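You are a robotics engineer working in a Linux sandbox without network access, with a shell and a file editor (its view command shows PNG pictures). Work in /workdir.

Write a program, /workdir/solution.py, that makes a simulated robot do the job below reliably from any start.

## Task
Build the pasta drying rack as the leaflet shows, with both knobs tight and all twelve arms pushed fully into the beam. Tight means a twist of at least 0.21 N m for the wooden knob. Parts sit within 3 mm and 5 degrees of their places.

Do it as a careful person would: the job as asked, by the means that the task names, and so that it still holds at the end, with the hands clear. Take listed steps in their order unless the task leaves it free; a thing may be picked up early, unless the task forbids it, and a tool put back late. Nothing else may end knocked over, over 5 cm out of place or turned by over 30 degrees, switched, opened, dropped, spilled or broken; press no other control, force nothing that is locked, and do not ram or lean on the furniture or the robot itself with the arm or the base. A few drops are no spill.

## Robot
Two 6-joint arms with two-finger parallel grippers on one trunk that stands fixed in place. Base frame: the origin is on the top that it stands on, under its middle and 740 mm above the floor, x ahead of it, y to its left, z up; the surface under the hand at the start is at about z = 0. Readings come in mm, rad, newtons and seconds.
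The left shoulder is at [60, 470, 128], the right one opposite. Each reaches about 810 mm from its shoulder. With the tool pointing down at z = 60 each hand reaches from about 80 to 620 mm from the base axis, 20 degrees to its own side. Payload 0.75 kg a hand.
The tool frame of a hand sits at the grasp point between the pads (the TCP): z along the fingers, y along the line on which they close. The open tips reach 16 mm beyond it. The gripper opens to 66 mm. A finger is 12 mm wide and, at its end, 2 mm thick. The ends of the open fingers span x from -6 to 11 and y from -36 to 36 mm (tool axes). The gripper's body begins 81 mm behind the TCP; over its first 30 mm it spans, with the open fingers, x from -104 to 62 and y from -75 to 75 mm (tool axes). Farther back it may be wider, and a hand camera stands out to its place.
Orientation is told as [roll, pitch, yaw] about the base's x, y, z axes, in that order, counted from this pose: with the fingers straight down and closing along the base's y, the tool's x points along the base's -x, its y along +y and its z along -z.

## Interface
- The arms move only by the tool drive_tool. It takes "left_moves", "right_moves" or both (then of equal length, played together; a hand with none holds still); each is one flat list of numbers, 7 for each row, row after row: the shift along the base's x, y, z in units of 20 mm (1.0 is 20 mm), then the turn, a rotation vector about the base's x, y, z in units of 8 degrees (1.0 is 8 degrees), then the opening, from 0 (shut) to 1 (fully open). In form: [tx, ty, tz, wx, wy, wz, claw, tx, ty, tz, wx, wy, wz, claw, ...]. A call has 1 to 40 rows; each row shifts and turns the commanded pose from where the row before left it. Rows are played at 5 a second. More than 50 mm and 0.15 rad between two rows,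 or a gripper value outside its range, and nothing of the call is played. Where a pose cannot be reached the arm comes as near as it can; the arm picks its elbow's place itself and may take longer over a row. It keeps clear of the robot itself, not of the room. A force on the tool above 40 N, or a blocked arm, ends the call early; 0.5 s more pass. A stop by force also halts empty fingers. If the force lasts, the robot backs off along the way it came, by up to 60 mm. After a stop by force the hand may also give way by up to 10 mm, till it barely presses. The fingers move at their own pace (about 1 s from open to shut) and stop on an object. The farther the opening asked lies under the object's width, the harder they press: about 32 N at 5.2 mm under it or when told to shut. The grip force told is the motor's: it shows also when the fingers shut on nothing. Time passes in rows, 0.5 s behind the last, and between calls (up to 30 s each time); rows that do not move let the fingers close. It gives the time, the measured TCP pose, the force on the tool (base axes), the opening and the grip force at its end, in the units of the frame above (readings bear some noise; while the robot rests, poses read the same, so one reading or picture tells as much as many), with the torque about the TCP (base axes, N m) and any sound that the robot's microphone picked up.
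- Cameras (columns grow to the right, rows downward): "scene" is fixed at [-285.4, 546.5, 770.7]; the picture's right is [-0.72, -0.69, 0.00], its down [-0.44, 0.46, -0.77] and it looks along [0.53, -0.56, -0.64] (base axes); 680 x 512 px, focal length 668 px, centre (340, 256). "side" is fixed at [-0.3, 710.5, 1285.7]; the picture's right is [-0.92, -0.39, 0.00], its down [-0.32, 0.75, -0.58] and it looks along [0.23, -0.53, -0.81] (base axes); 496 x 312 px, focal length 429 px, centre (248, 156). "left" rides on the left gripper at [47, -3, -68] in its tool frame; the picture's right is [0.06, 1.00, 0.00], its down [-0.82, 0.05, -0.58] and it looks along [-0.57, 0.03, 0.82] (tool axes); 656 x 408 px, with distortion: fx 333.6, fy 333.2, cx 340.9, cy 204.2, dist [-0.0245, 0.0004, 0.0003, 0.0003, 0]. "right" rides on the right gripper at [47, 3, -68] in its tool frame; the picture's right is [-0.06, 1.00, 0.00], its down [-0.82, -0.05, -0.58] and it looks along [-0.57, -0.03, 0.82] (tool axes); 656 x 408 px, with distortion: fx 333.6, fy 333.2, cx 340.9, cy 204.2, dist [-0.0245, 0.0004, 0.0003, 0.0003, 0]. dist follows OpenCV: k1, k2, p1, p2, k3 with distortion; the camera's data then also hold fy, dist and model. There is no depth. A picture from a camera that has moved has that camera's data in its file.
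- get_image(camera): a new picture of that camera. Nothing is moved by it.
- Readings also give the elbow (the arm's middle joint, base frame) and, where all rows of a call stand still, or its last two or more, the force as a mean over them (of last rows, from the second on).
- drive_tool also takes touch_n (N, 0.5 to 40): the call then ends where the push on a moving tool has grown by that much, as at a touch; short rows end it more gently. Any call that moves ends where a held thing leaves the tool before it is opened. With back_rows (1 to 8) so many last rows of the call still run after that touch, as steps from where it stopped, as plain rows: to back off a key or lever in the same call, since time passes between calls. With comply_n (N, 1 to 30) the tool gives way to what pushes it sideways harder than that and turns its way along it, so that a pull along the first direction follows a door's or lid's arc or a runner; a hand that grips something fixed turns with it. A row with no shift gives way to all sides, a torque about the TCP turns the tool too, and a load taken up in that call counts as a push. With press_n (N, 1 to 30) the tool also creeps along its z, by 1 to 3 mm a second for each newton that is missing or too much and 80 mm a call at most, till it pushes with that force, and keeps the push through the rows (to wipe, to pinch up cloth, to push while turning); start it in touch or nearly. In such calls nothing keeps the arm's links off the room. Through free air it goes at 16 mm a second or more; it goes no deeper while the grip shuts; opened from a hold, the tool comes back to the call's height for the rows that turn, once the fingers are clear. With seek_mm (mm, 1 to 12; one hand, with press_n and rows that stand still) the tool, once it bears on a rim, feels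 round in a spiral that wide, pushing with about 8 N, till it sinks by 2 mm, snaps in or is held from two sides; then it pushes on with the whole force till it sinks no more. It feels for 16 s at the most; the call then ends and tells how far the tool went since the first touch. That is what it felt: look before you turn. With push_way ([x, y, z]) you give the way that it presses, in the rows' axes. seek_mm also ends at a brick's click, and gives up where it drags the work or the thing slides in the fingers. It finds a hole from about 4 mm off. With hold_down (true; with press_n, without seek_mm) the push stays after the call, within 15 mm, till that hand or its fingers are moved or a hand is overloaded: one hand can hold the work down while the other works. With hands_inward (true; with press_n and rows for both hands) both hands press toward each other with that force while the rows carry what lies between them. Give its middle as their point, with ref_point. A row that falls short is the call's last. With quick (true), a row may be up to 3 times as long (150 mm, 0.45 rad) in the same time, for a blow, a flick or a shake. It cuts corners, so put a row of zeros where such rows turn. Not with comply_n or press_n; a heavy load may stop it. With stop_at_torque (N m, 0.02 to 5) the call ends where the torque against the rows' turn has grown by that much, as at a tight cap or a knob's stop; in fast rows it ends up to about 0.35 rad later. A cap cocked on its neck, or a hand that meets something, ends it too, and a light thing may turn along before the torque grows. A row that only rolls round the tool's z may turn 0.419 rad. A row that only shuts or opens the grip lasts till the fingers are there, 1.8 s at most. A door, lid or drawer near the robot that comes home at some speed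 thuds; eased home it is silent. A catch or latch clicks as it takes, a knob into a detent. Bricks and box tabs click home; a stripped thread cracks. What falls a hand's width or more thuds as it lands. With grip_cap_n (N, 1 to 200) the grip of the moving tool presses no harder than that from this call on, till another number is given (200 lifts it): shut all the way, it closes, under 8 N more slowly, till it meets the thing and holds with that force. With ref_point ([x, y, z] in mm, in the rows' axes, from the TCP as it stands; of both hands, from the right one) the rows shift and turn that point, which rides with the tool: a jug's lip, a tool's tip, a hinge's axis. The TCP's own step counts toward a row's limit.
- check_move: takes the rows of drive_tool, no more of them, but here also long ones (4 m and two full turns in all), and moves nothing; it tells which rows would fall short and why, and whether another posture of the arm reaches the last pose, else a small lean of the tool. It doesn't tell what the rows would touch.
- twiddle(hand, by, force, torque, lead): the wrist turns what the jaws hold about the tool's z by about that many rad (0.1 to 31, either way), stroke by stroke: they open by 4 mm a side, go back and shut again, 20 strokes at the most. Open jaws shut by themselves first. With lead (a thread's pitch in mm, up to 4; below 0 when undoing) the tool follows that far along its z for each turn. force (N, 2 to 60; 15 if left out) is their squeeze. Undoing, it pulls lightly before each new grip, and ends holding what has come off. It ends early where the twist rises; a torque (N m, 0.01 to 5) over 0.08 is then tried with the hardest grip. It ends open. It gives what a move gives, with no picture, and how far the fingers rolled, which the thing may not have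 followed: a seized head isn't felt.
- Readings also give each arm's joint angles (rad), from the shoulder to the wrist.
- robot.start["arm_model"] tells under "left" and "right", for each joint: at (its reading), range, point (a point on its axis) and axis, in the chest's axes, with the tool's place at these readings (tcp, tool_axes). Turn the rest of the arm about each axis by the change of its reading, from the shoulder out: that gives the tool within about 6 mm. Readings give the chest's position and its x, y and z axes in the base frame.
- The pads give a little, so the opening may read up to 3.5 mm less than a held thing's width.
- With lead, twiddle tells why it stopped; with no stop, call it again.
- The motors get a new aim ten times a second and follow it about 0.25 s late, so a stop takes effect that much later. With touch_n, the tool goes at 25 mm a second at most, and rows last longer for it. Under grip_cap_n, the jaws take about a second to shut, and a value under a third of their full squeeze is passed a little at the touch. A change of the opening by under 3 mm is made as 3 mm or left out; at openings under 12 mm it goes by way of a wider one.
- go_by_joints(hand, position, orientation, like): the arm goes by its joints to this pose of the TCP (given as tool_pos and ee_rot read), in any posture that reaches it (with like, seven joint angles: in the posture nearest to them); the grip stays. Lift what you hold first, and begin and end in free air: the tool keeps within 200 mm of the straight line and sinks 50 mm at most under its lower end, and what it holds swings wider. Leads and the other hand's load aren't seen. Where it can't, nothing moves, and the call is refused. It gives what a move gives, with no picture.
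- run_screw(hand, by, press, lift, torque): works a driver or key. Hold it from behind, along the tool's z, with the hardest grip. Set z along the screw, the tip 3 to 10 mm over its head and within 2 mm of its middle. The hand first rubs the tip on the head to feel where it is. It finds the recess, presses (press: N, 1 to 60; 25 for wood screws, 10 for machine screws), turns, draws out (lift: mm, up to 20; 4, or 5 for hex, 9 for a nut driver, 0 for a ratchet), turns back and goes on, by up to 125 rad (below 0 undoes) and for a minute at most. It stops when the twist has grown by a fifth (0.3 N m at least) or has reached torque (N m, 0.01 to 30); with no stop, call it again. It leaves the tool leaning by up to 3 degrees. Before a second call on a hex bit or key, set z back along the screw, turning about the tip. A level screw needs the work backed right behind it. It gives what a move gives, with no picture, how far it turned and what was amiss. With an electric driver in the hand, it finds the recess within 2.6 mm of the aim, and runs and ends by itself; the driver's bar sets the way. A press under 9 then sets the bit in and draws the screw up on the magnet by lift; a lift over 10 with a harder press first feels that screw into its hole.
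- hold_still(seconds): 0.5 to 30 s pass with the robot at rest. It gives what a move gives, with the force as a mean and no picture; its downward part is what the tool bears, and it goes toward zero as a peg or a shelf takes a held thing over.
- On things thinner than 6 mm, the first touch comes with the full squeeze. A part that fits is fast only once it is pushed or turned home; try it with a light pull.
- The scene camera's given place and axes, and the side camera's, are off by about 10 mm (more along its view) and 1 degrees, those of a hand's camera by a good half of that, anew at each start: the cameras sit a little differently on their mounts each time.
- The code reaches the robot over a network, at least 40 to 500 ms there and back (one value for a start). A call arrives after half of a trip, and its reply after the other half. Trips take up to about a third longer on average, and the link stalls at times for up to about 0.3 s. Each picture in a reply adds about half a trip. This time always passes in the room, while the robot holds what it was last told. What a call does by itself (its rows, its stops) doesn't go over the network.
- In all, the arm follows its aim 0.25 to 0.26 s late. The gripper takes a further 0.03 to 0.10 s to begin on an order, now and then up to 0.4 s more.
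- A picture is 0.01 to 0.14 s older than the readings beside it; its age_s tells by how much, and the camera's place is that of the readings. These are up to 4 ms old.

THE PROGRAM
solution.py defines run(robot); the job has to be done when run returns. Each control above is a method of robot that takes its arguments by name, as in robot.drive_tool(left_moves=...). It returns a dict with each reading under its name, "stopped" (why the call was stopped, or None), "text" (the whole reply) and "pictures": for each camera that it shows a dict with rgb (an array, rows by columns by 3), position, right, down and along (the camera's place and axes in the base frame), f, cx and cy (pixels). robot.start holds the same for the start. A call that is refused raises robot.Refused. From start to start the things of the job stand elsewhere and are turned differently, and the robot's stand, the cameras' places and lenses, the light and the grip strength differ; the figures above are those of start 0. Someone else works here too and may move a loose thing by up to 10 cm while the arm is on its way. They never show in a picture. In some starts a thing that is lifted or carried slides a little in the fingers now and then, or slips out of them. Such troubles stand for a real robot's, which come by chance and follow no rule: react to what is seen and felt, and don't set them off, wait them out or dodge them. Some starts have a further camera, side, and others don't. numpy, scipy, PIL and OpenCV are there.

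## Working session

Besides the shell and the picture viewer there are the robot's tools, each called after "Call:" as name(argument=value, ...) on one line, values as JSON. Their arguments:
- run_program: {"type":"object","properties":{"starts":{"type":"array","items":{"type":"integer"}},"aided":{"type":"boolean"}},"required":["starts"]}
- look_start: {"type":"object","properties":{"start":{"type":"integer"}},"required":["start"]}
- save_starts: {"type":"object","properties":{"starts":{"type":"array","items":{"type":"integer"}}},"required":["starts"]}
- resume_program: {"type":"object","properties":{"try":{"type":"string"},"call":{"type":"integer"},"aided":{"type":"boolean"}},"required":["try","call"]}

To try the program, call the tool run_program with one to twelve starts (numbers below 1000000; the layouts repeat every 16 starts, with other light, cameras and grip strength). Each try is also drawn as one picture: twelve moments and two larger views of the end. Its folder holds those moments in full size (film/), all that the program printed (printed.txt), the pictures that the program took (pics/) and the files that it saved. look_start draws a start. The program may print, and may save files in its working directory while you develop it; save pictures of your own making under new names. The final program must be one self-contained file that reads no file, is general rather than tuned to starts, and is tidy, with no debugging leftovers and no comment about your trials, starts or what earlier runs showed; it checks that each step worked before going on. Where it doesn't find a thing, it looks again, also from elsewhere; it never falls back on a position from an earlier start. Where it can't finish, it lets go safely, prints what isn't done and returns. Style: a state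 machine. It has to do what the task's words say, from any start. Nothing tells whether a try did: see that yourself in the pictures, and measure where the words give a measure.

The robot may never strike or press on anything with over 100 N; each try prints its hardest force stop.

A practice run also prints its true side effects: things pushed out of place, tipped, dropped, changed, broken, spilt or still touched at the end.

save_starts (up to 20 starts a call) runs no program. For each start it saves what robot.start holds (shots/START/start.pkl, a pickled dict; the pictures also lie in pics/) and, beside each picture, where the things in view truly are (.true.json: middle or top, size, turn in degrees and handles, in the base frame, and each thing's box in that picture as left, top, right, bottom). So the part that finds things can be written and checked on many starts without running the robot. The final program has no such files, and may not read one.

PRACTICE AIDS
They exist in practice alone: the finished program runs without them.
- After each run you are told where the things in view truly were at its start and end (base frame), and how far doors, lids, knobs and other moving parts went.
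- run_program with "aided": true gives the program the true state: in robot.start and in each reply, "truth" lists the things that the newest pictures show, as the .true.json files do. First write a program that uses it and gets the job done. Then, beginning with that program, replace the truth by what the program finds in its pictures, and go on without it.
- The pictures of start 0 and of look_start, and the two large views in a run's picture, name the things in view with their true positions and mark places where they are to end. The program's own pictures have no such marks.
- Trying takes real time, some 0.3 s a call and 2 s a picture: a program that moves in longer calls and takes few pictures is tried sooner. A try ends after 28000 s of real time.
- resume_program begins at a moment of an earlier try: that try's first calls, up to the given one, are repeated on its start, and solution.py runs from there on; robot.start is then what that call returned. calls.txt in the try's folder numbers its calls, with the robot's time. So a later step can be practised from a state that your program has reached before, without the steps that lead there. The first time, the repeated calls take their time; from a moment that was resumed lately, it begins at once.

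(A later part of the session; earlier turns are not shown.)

```bash
cd /workdir && cat src/h_sight.py
```

```text
from g_room import *  # dev


# ---------------------------------------------------------------- finding and following parts in pictures

SIZES = {'base': (270, 70, 30), 'beam': (270, 40, 26), 'post': (215, 30, 30), 'foot': (160, 30, 30),
         'arm': (150, 10, 24), 'knob': (25, 25, 22)}
DARK_KINDS = ('foot', 'beam')
RESTS = {'base': [shift(z=15)],
         'beam': [shift(z=13), pose(rx(np.pi / 2), (0, 0, 20))],
         'post': [shift(8, 0, 15), pose(rz(np.pi), (-8, 0, 15))],
         'foot': [pose(rx(k * np.pi / 2), (0, 0, 15)) for k in range(4)],
         'arm': [shift(z=19), shift(z=5)],
         'knob': [shift(z=11), *(pose(rz(k * np.pi / 8) @ ry(np.pi / 2), 14 * EZ) for k in range(16)), pose(rx(np.pi), 17 * EZ)]}
FINGER_MASK = np.array([(8.7, 0, 15.9), (8.7, 1.8, 15.9), (18, 22.5, -30.4), (18, 70, -30.4), (-23.5, 70, -44.4),
                        (-23.5, 6.1, -44.4), (-1.5, 0, 15.9)])
FIT_NOISE = spread(0.15, 0.08)
CELL = 2.5   # mm, of the maps that show the table from above


def flat(T, mm, degrees):
    """The covariance, in its own axes, of a thing at T that may have slid and turned on the table."""
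    return turned(spread((mm, mm, 0.01), (0.001, 0.001, degrees)), T[:3, :3])


def propped(T):
    """The covariance, in its own axes, of a long thing at T that may lie on or against something."""
    lift, tip = np.r_[7 * T[2, :3], 0, 0, 0], np.r_[0, 0, 0, 5 * DEG * np.cross(T[2, :3], EX)]
    return np.outer(lift, lift) + np.outer(tip, tip)


def lies(kind, T, tumbled):
    """The poses in which a part may lie at a place T of the table, and the freedom that it has in each."""
    if not tumbled:
        return [(T @ rest, 0.0) for rest in RESTS[kind][:2 if kind == 'post' else 1]]
    if kind in ('knob', 'base'):
        return [(T @ rest, 0.0) for rest in RESTS[kind]]
    rolls = (0,) if kind == 'arm' else (0, -28, 28)
    props = [np.eye(4)] + [pose(ry(pitch * DEG) @ rx(roll * DEG), 20 * EZ) for pitch in (0, -12, 12) for roll in rolls]
    poses = [T @ shift(*rest[:3, 3]) @ prop @ pose(rest[:3, :3]) for rest in RESTS[kind] for prop in props]
    return [(each, propped(each) + spread(0, (7, 0, 0))) for each in poses]


class Sight(View):
    """A picture together with what is known of the room."""

    def __init__(self, room, name, picture):
        super().__init__(picture)
        self.room, self.belief, self.camera = room, room.belief, room.cameras[name]
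        self.name = name  # dev
        self.tones = None
        mask = np.zeros((self.h, self.w), np.uint8)
        back = inv(self.camera.world)
        balls = [(np.linspace((0, 0, 20), (-180, 0, 585), 30), np.r_[50, 45, 40, np.full(27, 30)])]
        for hand in room.hands:
            if hand.camera is self.camera:
                for side in (-1, 1):
                    corners = apply(inv(self.camera.T), (FINGER_MASK + (0, hand.gap / 2, 0)) * (1, side, 1))
                    cv2.fillPoly(mask, [np.round(self.project(corners)).astype(np.int32)], 1)
            else:
                (centres,), radii = hand.balls(hand.q[None], hand.gap)
                balls.append((centres, radii))
        for centres, radii in balls:
            for centre, radius in zip(apply(back, centres), radii):
                if centre[2] > radius:
                    across = unit(np.cross(centre, EX))
                    rim = [centre + 1.05 * radius * rmat(a * unit(centre)) @ across for a in np.arange(10) * np.pi / 5]
                    cv2.fillConvexPoly(mask, np.round(self.project(np.array(rim))).astype(np.int32), 1)
        self.hidden = cv2.dilate(mask, np.ones((7, 7))) > 0

    # -- following what is known

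    def screens(self, shape, T, part=None):
        """The other parts that may hide some of a shape at T."""
        camera = self.camera.world
        points = apply(T, outline_points(shape, inv(T)[:3, 3], self.f, 10.0)[0])
        backs = [(other.shape, inv(other.world) @ camera) for other in self.room.parts if other is not part]
        return [(other, back) for other, back in backs if blocked(other, back[:3, 3], apply(back, points), -6).any()]

    def share(self, shape, T, part=None):
        """How many points of the shape's outline show, and what share of all that is."""
        eye = inv(T)[:3, 3]
        whole = np.count_nonzero(~blocked(shape, eye, outline_points(shape, eye, self.f)[0]))
        count = Outline(self, shape, T).count and Outline(self, shape, T, self.screens(shape, T, part)).count
        return count, count / max(whole, 1)

    def follow(self, part, doubt=None):
        """Takes in where a known part shows. True if it is there, False if not, None if the picture can't tell.

        `doubt` is a node and a covariance: how that node may have moved since it was last seen."""
        T, J = self.belief.relative(self.camera, part)
        count, share = self.share(part.shape, T, part)
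        if count < 12 or (count < 24 and share < 0.5):
            return None
        covariance, screens = J @ self.belief.P @ J.T + 4 * FIT_NOISE, self.screens(part.shape, T, part)
        noise = self.noise(part.kind, T)
        fit = match(self, part.shape, T, covariance, screens)
        steady = fit.proven(0.5) and self.belief.surprise(self.camera, part, fit, noise) < 30
        wider = None  # dev
        if doubt is not None and (share > 0.25 or doubt[0].parent is not None):
            node, moved = doubt
            wider = match(self, part.shape, T, covariance + J[:, node.index] @ moved @ J[:, node.index].T, screens)
            if wider.proven(0.6) and (not steady or (wider.score > fit.score + 0.03
                                                     and self.belief.surprise(self.camera, part, wider, noise) > 25)):
                self.belief.loosen(node, moved)
                fit, steady = wider, True
        note('follow', self, part, fit, T, steady, fit is not None and doubt is not None and fit is wider)  # dev
        if not steady:
            return False if share > 0.3 and not fit.proven(0.5) else None
        self.belief.measure(self.camera, part, fit, noise)
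        part.fit = fit
        if part.seat is None:
            part.sense += self.sense(part.kind, fit.T, screens)
            note('  sense', part.sense) if part.kind == 'post' else None  # dev
        return bool(part.sense > 0)

    def sense(self, kind, T, screens=()):
        """How much better the picture bears out the ends of a post at T than those of one that lies the other way."""
        if kind != 'post':
            return SURE
        outlines = [Outline(self, SHAPES[kind], T @ pose(rz(turn)), screens) for turn in (0, np.pi)]
        this, other = ((self.bears_out(each) - 0.6) @ (np.abs(each.points[:, 0]) > 104) if each.count else 0 for each in outlines)
        return this - other

    def noise(self, kind, T):
        """The errors that all edges of a fitted shape share."""
        ray = T[:3, :3].T @ T[:3, 3]
        blur = 0.3 * norm(ray) / self.f
        covariance, scale = FIT_NOISE + spread(blur, 0), (0.2 + blur) / SIZES.get(kind, [40])[0]
        if kind == 'leaflet':
            covariance = spread(3, 2)
        covariance[:3, :3] += np.outer(ray, ray) * scale ** 2
        return covariance

    def follow_all(self, parts):
        """Follows the parts, those that show best first."""
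        back = inv(self.camera.world)
        ranked = sorted(parts, key=lambda part: -Outline(self, part.shape, back @ part.world).count)
        return {part: self.follow(part) for part in ranked}

    def follow_fingers(self, hand):
        """Takes in where the fingers show to their own camera."""
        hidden, self.hidden = self.hidden, np.zeros_like(self.hidden)
        T, covariance = self.belief.predict(hand.camera, hand.tool)
        fit = match(self, finger_shape(hand.gap), T, covariance + FIT_NOISE)
        self.hidden, self.maps = hidden, {}
        note('fingers', self, hand, fit, T)  # dev
        if fit.support > 0.7:
            self.belief.measure(hand.camera, hand.tool, fit, spread(0.3, 0.2))

    # -- finding what is not known

    def from_above(self, image, x, y, z):
        """The image's values at points of the room, and whether each of them shows."""
        points = apply(inv(self.camera.world), np.stack(np.broadcast_arrays(x, y, z), -1))
        pixels = self.project(points).astype(np.float32)
        shown = self.shows(pixels.reshape(-1, 2), 1).reshape(pixels.shape[:-1]) & (points[..., 2] > 30)
        return cv2.remap(image, pixels, None, cv2.INTER_LINEAR), shown

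    def tone(self):
        """Each pixel's lightness, warmth and yellowness, compared with the table's."""
        if self.tones is None:
            colours = cv2.GaussianBlur(self.smooth, (0, 0), 0.8) + 1
            samples, shown = self.from_above(colours, *np.mgrid[0:620:6, -600:330:6], 0)
            samples = samples[shown] if shown.sum() > 50 else colours[~self.hidden]
            redness = samples[:, 0] / samples[:, 1]
            relative = colours / np.median(samples[redness > 0.88 * np.percentile(redness, 70)], 0)
            light = relative.mean(2)
            self.tones = np.log(light), relative @ [1, 0, -1] / (light + 0.15), relative @ [-0.62, 1, -0.38] / (light + 0.15)
        return self.tones

    def likeness(self, kind):
        """How much each pixel looks like the wood of this kind of part, from 0 to 1."""
        light, warmth, yellow = self.tone()
        if kind in DARK_KINDS:
            image = np.clip(-yellow / 0.045, -0.3, 1.2)
        else:
            image = (np.clip(yellow / 0.025, -0.5, 1.2) + np.clip(light / 0.45, -0.2, 1)) / 2
        return np.where((warmth > -0.3) & (np.abs(yellow) < 0.2), image, 0).astype(np.float32)

    def silhouette(self, shape, T):
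        mask = np.zeros((self.h, self.w), np.uint8)
        points = apply(T, outline_points(shape, inv(T)[:3, 3], self.f)[0])
        points = points[points[:, 2] > 30]
        if len(points) > 2:
            cv2.fillConvexPoly(mask, cv2.convexHull(np.round(self.project(points)).astype(np.int32)), 1)
        return mask

    def unexplained(self, kind, parts):
        """The likeness of all but these parts and the leaflet."""
        image, back = self.likeness(kind), inv(self.camera.world)
        for part in parts + [self.room.leaflet] * (self.room.leaflet is not None):
            image[cv2.dilate(self.silhouette(part.shape, back @ part.world), np.ones((3, 3))) > 0] = 0
        return image

    def filled(self, kind, T, image):
        """The share of a part at T that has the colour it should."""
        pixels = self.project(apply(T, SHAPES[kind].balls()[:, :3]))
        u, v = np.round(pixels[self.shows(pixels)]).astype(int).T
        return float((cv2.blur(image, (3, 3))[v, u] > 0.25).mean()) if len(u) else 0.0

    def runs_on(self, kind, T, image):
        """Whether the colour of an arm at T goes on past one of its ends: then it truly lies nearer."""
        pixels = self.project(apply(T, np.outer([-80, -66, 80, 66], EX)))
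        values = cv2.remap(cv2.blur(image, (3, 3)), pixels[None].astype(np.float32), None, cv2.INTER_LINEAR)[0]
        return kind == 'arm' and any(values[::2] > np.maximum(0.7 * values[1::2], 0.25))

    def stands_out(self, kind, T, image):
        """Whether a part at T is as light and warm as its wood, and little round it has its colour too."""
        light, warmth, _ = self.tone()
        inside, warm = self.silhouette(SHAPES[kind], T), warmth > (-0.2 if kind in DARK_KINDS else -0.04)
        ring = (cv2.dilate(inside, np.ones((11, 11))) > cv2.dilate(inside, np.ones((7, 7)))) & ~self.hidden
        inside = (inside > 0) & ~self.hidden
        spill = (cv2.blur(image * warm, (3, 3))[ring] > 0.55 * np.median(image[inside])).mean()
        lighter = np.median(light[inside]) - np.median(light[ring])
        self.stats = 'warm %.2f spill %.2f lighter %.2f' % (warm[inside].mean(), spill, lighter)  # dev
        return warm[inside].mean() > 0.5 and spill < (0.1 if kind == 'knob' else 0.25) and (kind in DARK_KINDS or lighter > 0)

    def find_walls(self):
        """The table ends where its redness does, a little short of the walls."""
        redness = np.log((self.smooth[..., 0] + 4) / (self.smooth[..., 1] + 4))
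        behind = 620 if self.room.leaflet is None else self.room.leaflet.place[0] + 100
        for wall, (x, y) in (('back_wall', np.mgrid[behind:950:2, -600:400:6]),
                             ('right_wall', np.mgrid[-540:-880:-2, 100:640:4][::-1])):
            values, shown = self.from_above(redness, x, y, 0)
            values = cv2.blur(values, (1, 7))
            drop = (np.clip(values[:-8] - values[8:], -0.15, 0.15) * (shown[:-8] & shown[8:])).mean(1)
            if drop.max() > 0.008:
                setattr(self.room, wall, float((x if wall == 'back_wall' else y)[min(np.argmax(drop) + 9, len(x) - 1), 0]))

    def find_leaflet(self):
        """The white sheet that leans behind the kit."""
        light, warmth, _ = self.tone()
        white = ((light > 0.3) & (warmth < -0.28)).astype(np.float32)
        x, y = (v.reshape(-1, 1) for v in np.mgrid[350:750:8, -500:250:8])
        across, up = (v.ravel() for v in np.meshgrid([-235, -195, -100, 0, 100, 195, 235], [-0.1, 0.04, 0.3, 0.6, 0.95, 1.1]))
        inside = (np.abs(across) < 210) & (up > 0) & (up < 1)
        values, shown = self.from_above(white, x + 148.5 * up, y + across, 257 * up + 0 * x)
        votes = ((values - 0.5) * shown) @ np.where(inside, 1.0, -1.0)
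        best = np.argmax(votes)
        T = shift(x[best, 0], y[best, 0])
        fit = self.try_pose('leaflet', T, flat(T, 12, 3))
        if fit.support > 0.55:
            self.room.leaflet = self.enter('leaflet', fit, T)

    def candidates(self, kind, image, most):
        """Poses on the table at which a patch of the part's size and tone shows."""
        room, (length, width, height) = self.room, SIZES[kind]
        x, y = np.mgrid[-40:room.back_wall + 20:CELL, room.right_wall - 30:room.left_bound + 60:CELL]
        values, shown = self.from_above(image, x, y, height - 6)
        values, middle = values * shown, np.array([x.mean(), y.mean()])
        size = int(np.hypot(*values.shape))
        inner = [int(v / CELL / 2) * 2 + 1 for v in (width, length)]
        outer = [v + 8 for v in inner]
        found = []
        for angle in np.arange(-np.pi / 2, np.pi / 2, np.pi if kind == 'knob' else 5 * DEG):
            R = rz(angle)[:2, :2]
            warp = np.column_stack([R[::-1, ::-1], ((np.array(values.shape) - 1) / 2 - R @ [size / 2, size / 2])[::-1]])
            chart = cv2.warpAffine(values, warp, (size, size), flags=cv2.INTER_LINEAR | cv2.WARP_INVERSE_MAP)
            score = (cv2.blur(chart, inner) - cv2.blur(chart, outer)) / (1 - np.prod(inner) / np.prod(outer))
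            body, aside = cv2.blur(chart, inner), inner[0] + 2
            score = np.minimum(score, 1.5 * (body - np.maximum(np.roll(body, aside, 1), np.roll(body, -aside, 1))))
            for i, j in zip(*np.nonzero((score > 0.25) & (score == cv2.dilate(score, np.ones((9, 9)))))):
                found.append((score[i, j], pose(rz(angle), (*(middle + R @ [i - size / 2, j - size / 2] * CELL), 0))))
        kept = []
        for _, T in sorted(found, key=lambda each: -each[0]):
            if len(kept) < most and all((np.abs(between(K, T)[:2]) > (0.6 * length, width + 8)).any() for K in kept):
                kept.append(T)
        return kept

    def try_pose(self, kind, T, freedom):
        """Fits a part that shows near where it would if it rested at T."""
        camera, doubt = self.belief.predict(None, self.camera)
        seen = inv(camera) @ T
        tilt = np.sqrt(np.trace(doubt[3:, 3:]) / 3)
        ray = seen[:3, :3].T @ seen[:3, 3]
        covariance = freedom + spread(0.2, tilt / DEG)
        covariance[:3, :3] += np.outer(ray, ray) * tilt ** 2
        return match(self, SHAPES[kind], seen, covariance, self.screens(SHAPES[kind], seen))

    def enter(self, kind, fit, rest, freedom=0.0):
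        """Makes a newly found part known. But for the given freedom, it lies as high and as level as the pose `rest`."""
        covariance = flat(rest, 60, 0.1 if kind == 'knob' and abs(rest[2, 2]) > 0.5 else 20) + spread(0.15, 0.05) + freedom
        part = self.belief.add(Part(kind, rest, None), covariance)
        self.belief.measure(self.camera, part, fit, self.noise(kind, fit.T))
        return part

    def discover(self, kinds, tumbled=False):
        """Looks for the parts of these kinds that are not known yet. What has tumbled may lie on other parts."""
        room = self.room
        for kind in filter(room.missing, kinds):
            image = self.unexplained(kind, [part for part in room.parts
                                            if not tumbled or (part.kind in DARK_KINDS) == (kind in DARK_KINDS)])
            for T in self.candidates(kind, image, room.missing(kind) + 3):
                fit, *lie = self.best_lie(kind, lies(kind, T, tumbled), 5, 2.5, image)
                note('candidate', self, kind, fit, lie[0], image)  # dev
                if self.convincing(kind, fit, image) and self.stands_out(kind, fit.T, image):
                    self.admit(kind, fit, *lie)
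            if tumbled and kind == 'post' and room.missing(kind) and not room.missing('base'):
                self.discover_on_base(kind)

    def discover_on_base(self, kind):
        """Looks for a part that has fallen on the rack's base, from which only its edges tell it."""
        image = self.unexplained(kind, self.room.all(kind))
        rests = [self.room.base.world @ pose(rz(turn * DEG), (x, 0, 30)) for x in (-60, 0, 60) for turn in range(0, 360, 20)]
        fit, *lie = self.best_lie(kind, [(rest, 0.3 * propped(rest)) for rest in rests], 25, 8, image)
        note('candidate', self, kind, fit, lie[0], image)  # dev
        if self.convincing(kind, fit, image):
            self.admit(kind, fit, *lie)

    def best_lie(self, kind, choices, mm, degrees, image):
        """The best fit of a part near any of these poses, each with its freedom; and that pose and freedom."""
        def merit(fit):
            return (fit.score + 0.1 * np.sign(self.sense(kind, fit.T)) - self.runs_on(kind, fit.T, image)
                    - (self.filled(kind, fit.T, image) < 0.3))

        return max(((self.try_pose(kind, rest, flat(rest, mm, degrees) + freedom), rest, freedom) for rest, freedom in choices),
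                   key=lambda each: merit(each[0]))

    def convincing(self, kind, fit, image):
        """Whether a fit has the edges and the colour of a part, where nothing else is."""
        centres = apply(self.camera.world @ fit.T, SHAPES[kind].balls()[:, :3])
        self.stats = ''  # dev
        return (fit.support > 0.8 and self.filled(kind, fit.T, self.likeness(kind)) > 0.8 and self.filled(kind, fit.T, image) > 0.55
                and Solids((part.shape, part.world) for part in self.room.parts).distance(centres, 0.0) > 0)

    def admit(self, kind, fit, rest, freedom):
        """Makes a part known if it shows beyond doubt. Else its place is to be looked at once more."""
        share = self.share(SHAPES[kind], fit.T)[1]
        enough = 0.65 if len(fit.ends) == 2 and fit.proven(0.9, 0.7) else 0.85
        whole = share > enough and fit.proven(0.75, 0.25) and (kind != 'foot' or len(fit.ends) == 2)   # not half a beam
        note('  sense found', self.sense(kind, fit.T), whole) if kind == 'post' else None  # dev
        if whole and self.room.missing(kind) and self.sense(kind, fit.T) >= SURE:
            self.room.parts.append(self.enter(kind, fit, rest, freedom))
        elif share > 0.4:
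            self.room.glimpse(kind, apply(self.camera.world @ fit.T, np.outer([-0.5, 0.5], SIZES[kind][0] * EX)))
```

```bash
cd /workdir && cat src/i_motion.py src/f_hand.py; cat dev/g.sh
```

```text
from h_sight import *  # dev


# ---------------------------------------------------------------- moving and looking

BEST_RAY = unit([0, -0.2, 1])   # where in its picture a hand camera sees past the fingers best
TOUCH = 27.0                    # N, more than the joints' friction ever shows


def frame(z, y):
    """The orientation with this z axis and a y axis near the given one."""
    z = unit(z)
    x = unit(np.cross(y, z))
    return np.array([x, np.cross(z, x), z]).T


class Body:
    """The robot's controls, kept in step with what is known of the room."""

    def __init__(self, robot):
        self.robot, self.room = robot, Room(robot.start)
        self.belief = self.room.belief

    def call(self, control, **arguments):
        try:
            reply = getattr(self.robot, control)(**arguments)
        except self.robot.Refused as refusal:
            raise Trouble(f'{control} was refused: {refusal}')
        for hand in self.room.hands:
            hand.read(reply)
        return reply

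    def drive(self, rows):
        """Plays the rows of one hand, or equally many of both."""
        for first in range(0, max(map(len, rows.values())), 40):
            reply = self.call('drive_tool', **{f'{hand.name}_moves': sum(rows[hand][first:first + 40], []) for hand in rows})
            if reply['stopped'] or 'out of reach' in reply['text']:
                for hand in rows:
                    hand.forget_aim()
                raise Trouble(reply['stopped'] or 'a move fell short')

    def steer(self, aims, speed):
        """Leads one hand, or both in step, through their aims."""
        least = max(len(hand.rows(aims[hand], speed, 3)) for hand in aims) if len(aims) > 1 else 0
        self.drive({hand: hand.rows(aims[hand], speed, least) for hand in aims})

    def move(self, hand, path, speed=1.0, force=None, point=(0, 0, 0)):
        before = hand.q
        self.steer({hand: hand.aims(path, force, point)}, speed)
        if force is None:
            note('  residual', hand.name, (hand.aim - hand.q - sag(hand.q) - hand.way * play(hand.q)) / DEG, hand.way, hand.q)  # dev
            hand.learn_aim(before)

    def ease(self, *hands, force=(0, 0, 0)):
        self.steer({hand: hand.easing(force) for hand in hands}, 0.25)

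    def go(self, hand, goal):
        """Takes the arm to a posture, round all obstacles."""
        path = self.room.route(hand, goal)
        if not path:
            raise Trouble(f'no free way for the {hand.name} arm')
        self.move(hand, path)

    def glide(self, hand, T, speed=0.4):
        """Takes the tool straight to a pose."""
        path = hand.line(hand.tool.world, T)
        if np.abs(np.diff(np.vstack([hand.q, path]), axis=0)).max() > 1:
            raise Trouble(f'the {hand.name} wrist cannot follow')
        self.move(hand, path[1:], speed)

    def press(self, hand, T, force=(0, 0, 0), point=(0, 0, 0), speed=0.12):
        """Steers the tool to a pose while it may be in touch with something, to bear on that with the force."""
        self.move(hand, hand.line(hand.pose_at(hand.course), T)[1:], speed, force, point)

    def settle(self, hand, T, tolerance=1.0, point=(0, 0, 0), tries=5):
        """Corrects the tool's pose till a point that rides with it is within the tolerance. Gives what is left."""
        for left in range(tries, -1, -1):
            miss = between(hand.tool.world @ shift(*point), T @ shift(*point))
            error = max(norm(miss[:3]), 60 * norm(miss[3:]))
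            note('settle', hand, miss, T)  # dev
            if error < tolerance or not left or norm(hand.force) > TOUCH:
                return error
            self.move(hand, [hand.posture(T)], 0.3)

    def roll(self, hand, angle, pace=0.4):
        """Turns the wrist alone."""
        count = int(abs(angle) / pace) + 1
        turn = fk(hand.aim)[:3, 2] * angle / count
        hand.aim, hand.course = (q + angle * np.eye(6)[5] for q in (hand.aim, hand.course))
        self.drive({hand: [hand.row(turn=turn)] * count})

    def grip(self, hand, opening):
        hand.opening = opening
        self.drive({hand: [hand.row()]})

    def photograph(self, name):
        return Sight(self.room, name, self.robot.get_image(camera=name)['pictures'][name])

    def face(self, hand, point, distance, **options):
        """Points the hand's camera at a point, if it can."""
        postures = self.vantages(hand, point, distance, **options)
        for _ in range(3):
            if len(postures):
                path = self.room.route(hand, postures[0])
                if path:
                    self.move(hand, path)
                    return True
                postures = postures[travel(postures, postures[0]) > 300]
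        return False

    def vantages(self, hand, point, distance, way=-EZ, unlike=None, beside=(), marks=()):
        """Free postures, the best first, from which the camera sees the point and the marks, looking about along `way`.

        The wrist is turned `unlike` it is in that posture, and the other arm has room for the postures `beside`."""
        rng = np.random.default_rng(1)
        ways = np.array([unit(way + rng.normal(0, scatter, 3)) for scatter in np.linspace(0, 0.6, 900)])
        ranges = distance * (1 + 0.7 * rng.uniform(size=len(ways)) ** 3)
        mount = inv(hand.camera.T @ pose(frame(BEST_RAY, EY)))
        q = hand.posture(np.array([pose(frame(d, rng.normal(size=3)), point - r * d) for d, r in zip(ways, ranges)]) @ mount)
        able = leeway(q) > 0.05
        q, ways, ranges = q[able], ways[able], ranges[able]
        cost = travel(q, hand.q) / 2500 + 1.5 * norm(ways - unit(way), axis=1) ** 2 + ranges / distance
        if unlike is not None:
            cost += np.maximum(0, 1.2 - np.abs(q - unlike)[:, 5])
        cameras = hand.pose_at(q) @ hand.camera.T
        for mark in marks:
            x, y, z = np.einsum('nij,ni->jn', cameras[:, :3, :3], mark - cameras[:, :3, 3])
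            cost += 0.8 * ((np.abs(y) > 0.54 * z) | (np.abs(x) > 0.28 * z) & (y > -0.28 * z))   # cut off, or behind a finger
        solids = self.room.obstacles([hand.load]).arm(self.room.other(hand), beside)
        cost += 1.5 * (solids.distance(point - np.linspace(40, ranges, 30).T[..., None] * ways[:, None], 8.0) < 0)
        good = solids.distance(*hand.balls(q, OPEN)) > MARGIN + 10
        return q[good][np.argsort(cost[good])]
from e_belief import *  # dev


# ---------------------------------------------------------------- the hands

OPEN = 66.0                                                   # the widest gap between the fingers
LEVERS = np.array([520, 520, 430, 200, 220, 120])              # mm that the hand sweeps per radian of each joint
STIFFNESS = np.array([43, 265, 227, 10, 37, 10.4]) * 1000     # N mm per radian
SLACK = spread(0.7, 0.2)                                       # what the model of an arm leaves unexplained


class Trouble(Exception):
    """A step did not go as it should."""


def travel(a, b):
    return norm((a - b) * LEVERS, axis=-1)


def sag(q):
    """How far each joint's aim has to lead it to bear the arm's weight."""
    L = links(q)
    axes, origins = np.einsum('...jab,jb->...ja', L[..., :3, :3], AXES), L[..., :3, 3]
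    gripper = origins[..., 5:, :] + 90 * L[..., 5:, :3, 0]
    moments = np.cross(axes, gripper - origins)[..., 2]
    moments[..., 1] += 0.8 * np.cross(axes[..., 1, :], origins[..., 2, :])[..., 2]
    return moments * [0, 0.5, 0.5, 1.2, 0.6, 0] * DEG / 300


def play(q):
    """How far friction lets each joint trail its aim. The shoulder's grows with its load."""
    return np.array([0.17, 0.33, 0.38, 0.15, 0.18, 0.22]) * DEG + np.abs(sag(q)) * [0, 0.5, 0, 0, 0, 0]


ARM_BALLS = {1: [(0, 0, z, 32) for z in range(120, 271, 50)] + [(30, 0, 300, 50), (0, 30, 300, 26), (0, -30, 300, 26)],
             2: [(0, 0, 0, 62)] + [(x, 0, 0, 55) for x in range(60, 301, 60)],
             4: [(45, 0, 0, 46)]}
BODY_BALLS = [(0, -35, -98, 33), (0, 0, -110, 40), (0, 35, -98, 33), (53, 0, -76, 16), (32, 0, -88, 14),
              (-50, 0, -122, 24), (-82, 0, -110, 35)]
FINGER_BALLS = [(1, 1.5, 13, 3), (6, 1.5, 13, 3), (0, 3.5, 6, 4.5), (7, 3.5, 6, 4.5), (-2, 5.5, -3, 6), (7, 5.5, -3, 6),
                (-4, 9, -15, 8.5), (7, 9, -15, 8.5), (-7, 13, -30, 12), (6, 13, -30, 12), (0, 18, -55, 23), (0, 22, -85, 25)]


class Hand:
    """One arm with its gripper and camera: its readings, its estimated pose and the rows that move it."""

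    def __init__(self, name, belief, start):
        self.name, self.belief = name, belief
        self.side = 1 if name == 'left' else -1
        self.stand = belief.add(Node(shift(60, 470 * self.side, 128)), spread((5, 5, 3), 0.4))
        self.linkage = belief.add(Linkage(self.stand), np.diag(np.square(np.array([1.2, 0.6, 0.6, 2.5, 1.8, 2.2]) * DEG)))
        self.tool = belief.add(Node(np.eye(4), self.linkage), SLACK)
        self.read(start)
        mount = inv(self.tool.world) @ View(start['pictures'][name]).given
        self.camera = belief.add(Node(mount, self.tool), spread((3.5, 3.5, 6), 0.45))
        self.opening, self.width = OPEN, 0.0   # the gap asked for, and the width of what is gripped
        self.load, self.origin = None, None    # the part that rides with the tool, and where it lay
        self.forget_aim()
        self.samples += 8

    @property
    def q(self):
        return self.linkage.q

    @property
    def home(self):
        """The posture in which the arm is out of the other's way."""
        return np.array([0.25 if self.side > 0 else 0.1, -0.45, 1.75, 0, 1.6, 0])

    def read(self, reply):
        def reading(key):
            return np.array(reply[f'{self.name}_{key}'], float)

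        q = reading('joint angles')[[0, 1, 3, 4, 5, 6]] * [-self.side, 1, 1, -self.side, 1, -self.side]
        told = pose(Rotation.from_euler('xyz', reading('ee_rot')).as_matrix() @ ry(np.pi),
                    reading('tool_pos') - (60, 470 * self.side, 128))
        weights = np.array([1, 1, 1, 200, 200, 200]) / 300
        J = weights[:, None] * jacobian(q)
        q = q + np.linalg.solve(J.T @ J + np.eye(6), J.T @ (weights * between(fk(q), told)))
        moved = travel(q, self.q)
        if moved > 1.2:
            keep = 0.85 * np.exp(-moved / 500)
            self.tool.T = step(keep * between(np.eye(4), self.tool.T))
            self.belief.fade(self.tool, keep, SLACK)
        else:
            self.belief.fade(self.tool, 0.98, SLACK)
        self.linkage.read(q)
        self.gap, self.force, self.torque = float(reading('finger_gap')), reading('ft_force'), reading('torque')

    def posture(self, T):
        """The joint readings at which the tool truly is at T (one pose or a stack)."""
        return ik(inv(self.stand.T) @ T @ inv(self.tool.T)) - self.linkage.offsets

    def pose_at(self, q):
        return self.stand.T @ fk(q + self.linkage.offsets) @ self.tool.T

    def line(self, A, B):
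        """Postures along the straight way between two tool poses."""
        xi = between(A, B)
        count = int(max(norm(xi[:3]) / 10, norm(xi[3:]) / 0.05)) + 2
        return self.posture(np.array([A @ step(t * xi) for t in np.linspace(0, 1, count)]))

    def balls(self, q, gap, extra=()):
        """Centres, for each of a stack of postures, and radii of balls that fill arm, gripper and fingers."""
        L = self.stand.T @ links(q + self.linkage.offsets)
        fingers = [(x, s * (gap / 2 + y), z, r) for x, y, z, r in FINGER_BALLS for s in (-1, 1)]
        groups = [(L[:, j], np.array(balls, float)) for j, balls in ARM_BALLS.items()]
        groups.append((L[:, 5] @ FLANGE @ self.tool.T, np.array(BODY_BALLS + fingers + list(extra))))
        centres = [balls[:, :3] @ np.swapaxes(T[:, :3, :3], 1, 2) + T[:, None, :3, 3] for T, balls in groups]
        return np.concatenate(centres, 1), np.concatenate([balls[:, 3] for _, balls in groups])

    def forget_aim(self):
        """The robot has set its aim to about where the arm stands."""
        self.aim, self.course = self.q + sag(self.q), self.q.copy()
        self.way, self.push, self.samples = np.zeros(6), np.zeros(6), np.full(6, 0.3)

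    def learn_aim(self, before):
        """Where the joints come to rest after a move through free air tells what the robot's aim truly is."""
        telling = (np.abs(self.q - before) * LEVERS > 4) & (np.abs(self.way) == 1)
        self.samples = np.minimum(self.samples + telling, 25)
        self.aim = self.aim - telling * (self.aim - self.q - sag(self.q) - self.way * play(self.q)) / self.samples

    def leads(self, q, force, point=(0, 0, 0)):
        """How far each joint's aim has to lead it for a point of the tool to exert the force."""
        pull = self.pose_at(q)[:3, :3].T @ force
        return jacobian(q + self.linkage.offsets).T @ np.concatenate([pull, np.cross(point, pull)]) / STIFFNESS

    @property
    def twist(self):
        """The torque (N m) exerted about the fingers' axis: the mean of what the wrist's lag and its motor tell."""
        lag = (self.aim - self.q - play(self.q))[5]
        return (lag * STIFFNESS[5] / 1000 - self.torque @ self.tool.world[:3, 2]) / 2

    def aims(self, path, force=None, point=(0, 0, 0)):
        """The aims that lead the arm through these postures, ahead of its sag and friction.

        In free air they start from where the arm truly is. With a force, to be exerted at a point of the tool by
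        the end, they carry on the course of the aims before, from which a touch may have kept the arm."""
        corners = [self.q if force is None and not self.push.any() else self.course, *map(within_limits, path)]
        fine = np.concatenate([np.linspace(a, b, int(travel(a, b) / 5) + 2 + 6 // len(path))[1:]
                               for a, b in zip(corners, corners[1:])])
        bias = self.aim - corners[0] - sag(corners[0]) - self.way * play(corners[0]) - self.push
        push = np.zeros(6) if force is None else self.leads(fine[-1], force, point)
        aims, last = [self.aim], corners[0]
        for q, trail, lead in zip(fine, play(fine), sag(fine) + np.linspace(self.push, push, len(fine) + 1)[1:]):
            self.way = np.clip(self.way + (q - last) * LEVERS / 0.8, -1, 1)
            bias = bias * np.exp(-travel(q, last) / 300)
            aims.append(q + lead + self.way * trail + bias)
            last = q
        self.aim, self.course, self.push = aims[-1], fine[-1], push
        return np.array(aims)

    def easing(self, force=(0, 0, 0)):
        """The aims that take all push but this force off the arm where it stands."""
        self.course, self.way, self.push = self.q.copy(), np.zeros(6), self.leads(self.q, force)
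        aims = np.linspace(self.aim, self.q + sag(self.q) + self.push, 8)
        self.aim = aims[-1]
        return aims

    def rows(self, aims, speed, least=0):
        """Rows for drive_tool that go through these aims, `least` of them or more."""
        T = fk(aims)
        turns = np.arccos(np.clip((np.einsum('nij,nij->n', T[1:, :3, :3], T[:-1, :3, :3]) - 1) / 2, -1, 1))
        effort = np.max([norm(np.diff(T[:, :3, 3], axis=0), axis=1) / 46, turns / 0.138,
                         np.abs(np.diff(aims, axis=0)).max(1) / 0.22], 0)
        done = np.concatenate([[0], np.cumsum(effort + 1e-9)])
        count = max(int(done[-1] / speed) + 1, least - 2)
        single = count == 1 and done[-1] < 0.3 and not least
        paces = np.array([1] if single else [0.5] + [1] * (count - 1) + [0.5, 0.15])
        marks = np.concatenate([[0], np.cumsum(paces)]) * done[-1] / paces.sum()
        T = fk(np.array([np.interp(marks, done, aim) for aim in aims.T]).T)
        return [self.row(B[:3, 3] - A[:3, 3], rvec(B[:3, :3] @ A[:3, :3].T)) for A, B in zip(T, T[1:])]

    def row(self, move=(0, 0, 0), turn=(0, 0, 0)):
        return [float(v) for v in (*np.divide(move, 20), *np.divide(turn, 8 * DEG), self.opening / OPEN)]
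#!/bin/bash
# g.sh RUN [from] [to] [pattern]
awk -v a=${2:-0} -v b=${3:-99999} '$1+0>=a && $1+0<=b' /workdir/runs/$1/notes.txt | grep -E "${4:-STATE|FOUND \[|ENTER|SHORT|RELEASED|CHECK|bear|stopped|seen|MISSING|TROUBLE}" | cut -c1-${W:-130}
```

```bash
cd /workdir && W=120 dev/g.sh 049_start27 0 9999 'STATE|TRIAL|TROUBLE|ENTER' | sed -n 1,90p
```

```text
0 STATE survey foot 0
22 STATE choose foot 0
22 STATE search foot 0
24 STATE choose foot 0
24 STATE search foot 0
26 STATE choose foot 0
26 STATE search foot 0
28 STATE choose foot 0
28 STATE search foot 0
31 STATE choose foot 0
31 STATE search foot 0
33 STATE choose foot 0
33 STATE search foot 0
35 STATE choose foot 0
35 STATE search foot 0
38 STATE choose foot 0
38 STATE search foot 0
40 STATE choose foot 0
40 STATE search foot 0
42 STATE choose foot 0
42 STATE search foot 0
45 STATE choose foot 0
45 STATE search foot 0
47 STATE choose foot 0
47 STATE search foot 0
49 STATE choose foot 0
49 STATE search foot 0
51 STATE choose foot 0
51 STATE set_aside foot 0
67 STATE choose foot 0
67 STATE fetch foot 0
76 STATE insert foot 0
91 ENTER foot [-0.1 0.1 -5.2 | -1.1 0.2 0.1]
91 TRIAL foot 0 1 0 0 -0.74
106 ENTER foot [0.0 0.2 -5.0 | -1.1 -0.4 0.4]
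106 TRIAL foot 1 1 0 0 -0.73
122 ENTER foot [-0.4 -0.1 -4.7 | -1.2 -0.3 0.6]
122 TRIAL foot 0 1 0 1 0.69
139 ENTER foot [-0.9 0.5 -4.4 | -0.1 -0.4 1.0]
139 TRIAL foot 1 1 0 1 0.67
162 ENTER foot [-0.2 -0.3 -4.6 | -0.0 0.1 0.4]
162 STATE fasten foot 0
174 STATE check foot 0
176 STATE choose foot 0
176 STATE set_aside foot 1
193 STATE choose foot 1
193 STATE fetch foot 1
206 STATE insert foot 1
220 ENTER foot [-2.4 -0.7 -0.2 | -0.3 0.4 -1.8]
222 TRIAL foot 0 0 1 0 -0.35
235 ENTER foot [3.3 -1.1 -0.6 | -0.1 0.4 -1.7]
237 TRIAL foot 1 0 1 0 -0.35
250 ENTER foot [3.1 -0.4 0.6 | 0.4 -0.3 -1.1]
252 TRIAL foot 0 0 1 1 0.35
264 ENTER foot [0.9 0.2 -1.4 | 0.4 0.0 -1.0]
266 TRIAL foot 1 0 1 1 0.35
280 ENTER foot [-1.9 -1.2 -0.8 | -0.3 0.5 -1.7]
294 ENTER foot [3.0 -1.1 -0.9 | -0.4 0.3 -1.3]
308 ENTER foot [1.9 -0.1 -0.4 | 0.3 -0.5 -2.1]
323 ENTER foot [2.1 0.3 -0.5 | 0.2 -0.6 -1.9]
325 TROUBLE the foot does not go in
325 STATE recover foot 1
337 STATE choose foot 1
337 STATE search foot 1
339 STATE choose foot 1
339 STATE fetch foot 1
347 TROUBLE stopped in row 7 (right hand): the held thing left the tool; the commanded pose is now the measured one
347 STATE recover foot 1
351 STATE choose foot 1
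351 STATE search foot 1
353 STATE choose foot 1
353 STATE set_aside foot 1
366 TROUBLE stopped in row 6 (right hand): the held thing left the tool; the commanded pose is now the measured one
366 STATE recover foot 1
370 STATE choose foot 1
370 STATE search foot 1
373 STATE choose foot 1
373 STATE set_aside foot 1
392 STATE choose foot 1
392 STATE fetch foot 1
402 STATE insert foot 1
420 ENTER foot [-2.6 -1.4 -1.1 | -0.2 1.8 -1.3]
439 ENTER foot [-2.1 -2.0 -0.8 | -0.1 1.3 -1.8]
458 ENTER foot [-0.3 1.5 -0.6 | -0.1 -0.5 -0.5]
477 ENTER foot [-0.4 1.8 -0.5 | 0.1 -0.6 -0.3]
480 TROUBLE the foot does not go in
480 STATE recover foot 1
493 STATE choose foot 1
493 STATE search foot 1
496 STATE choose foot 1
```

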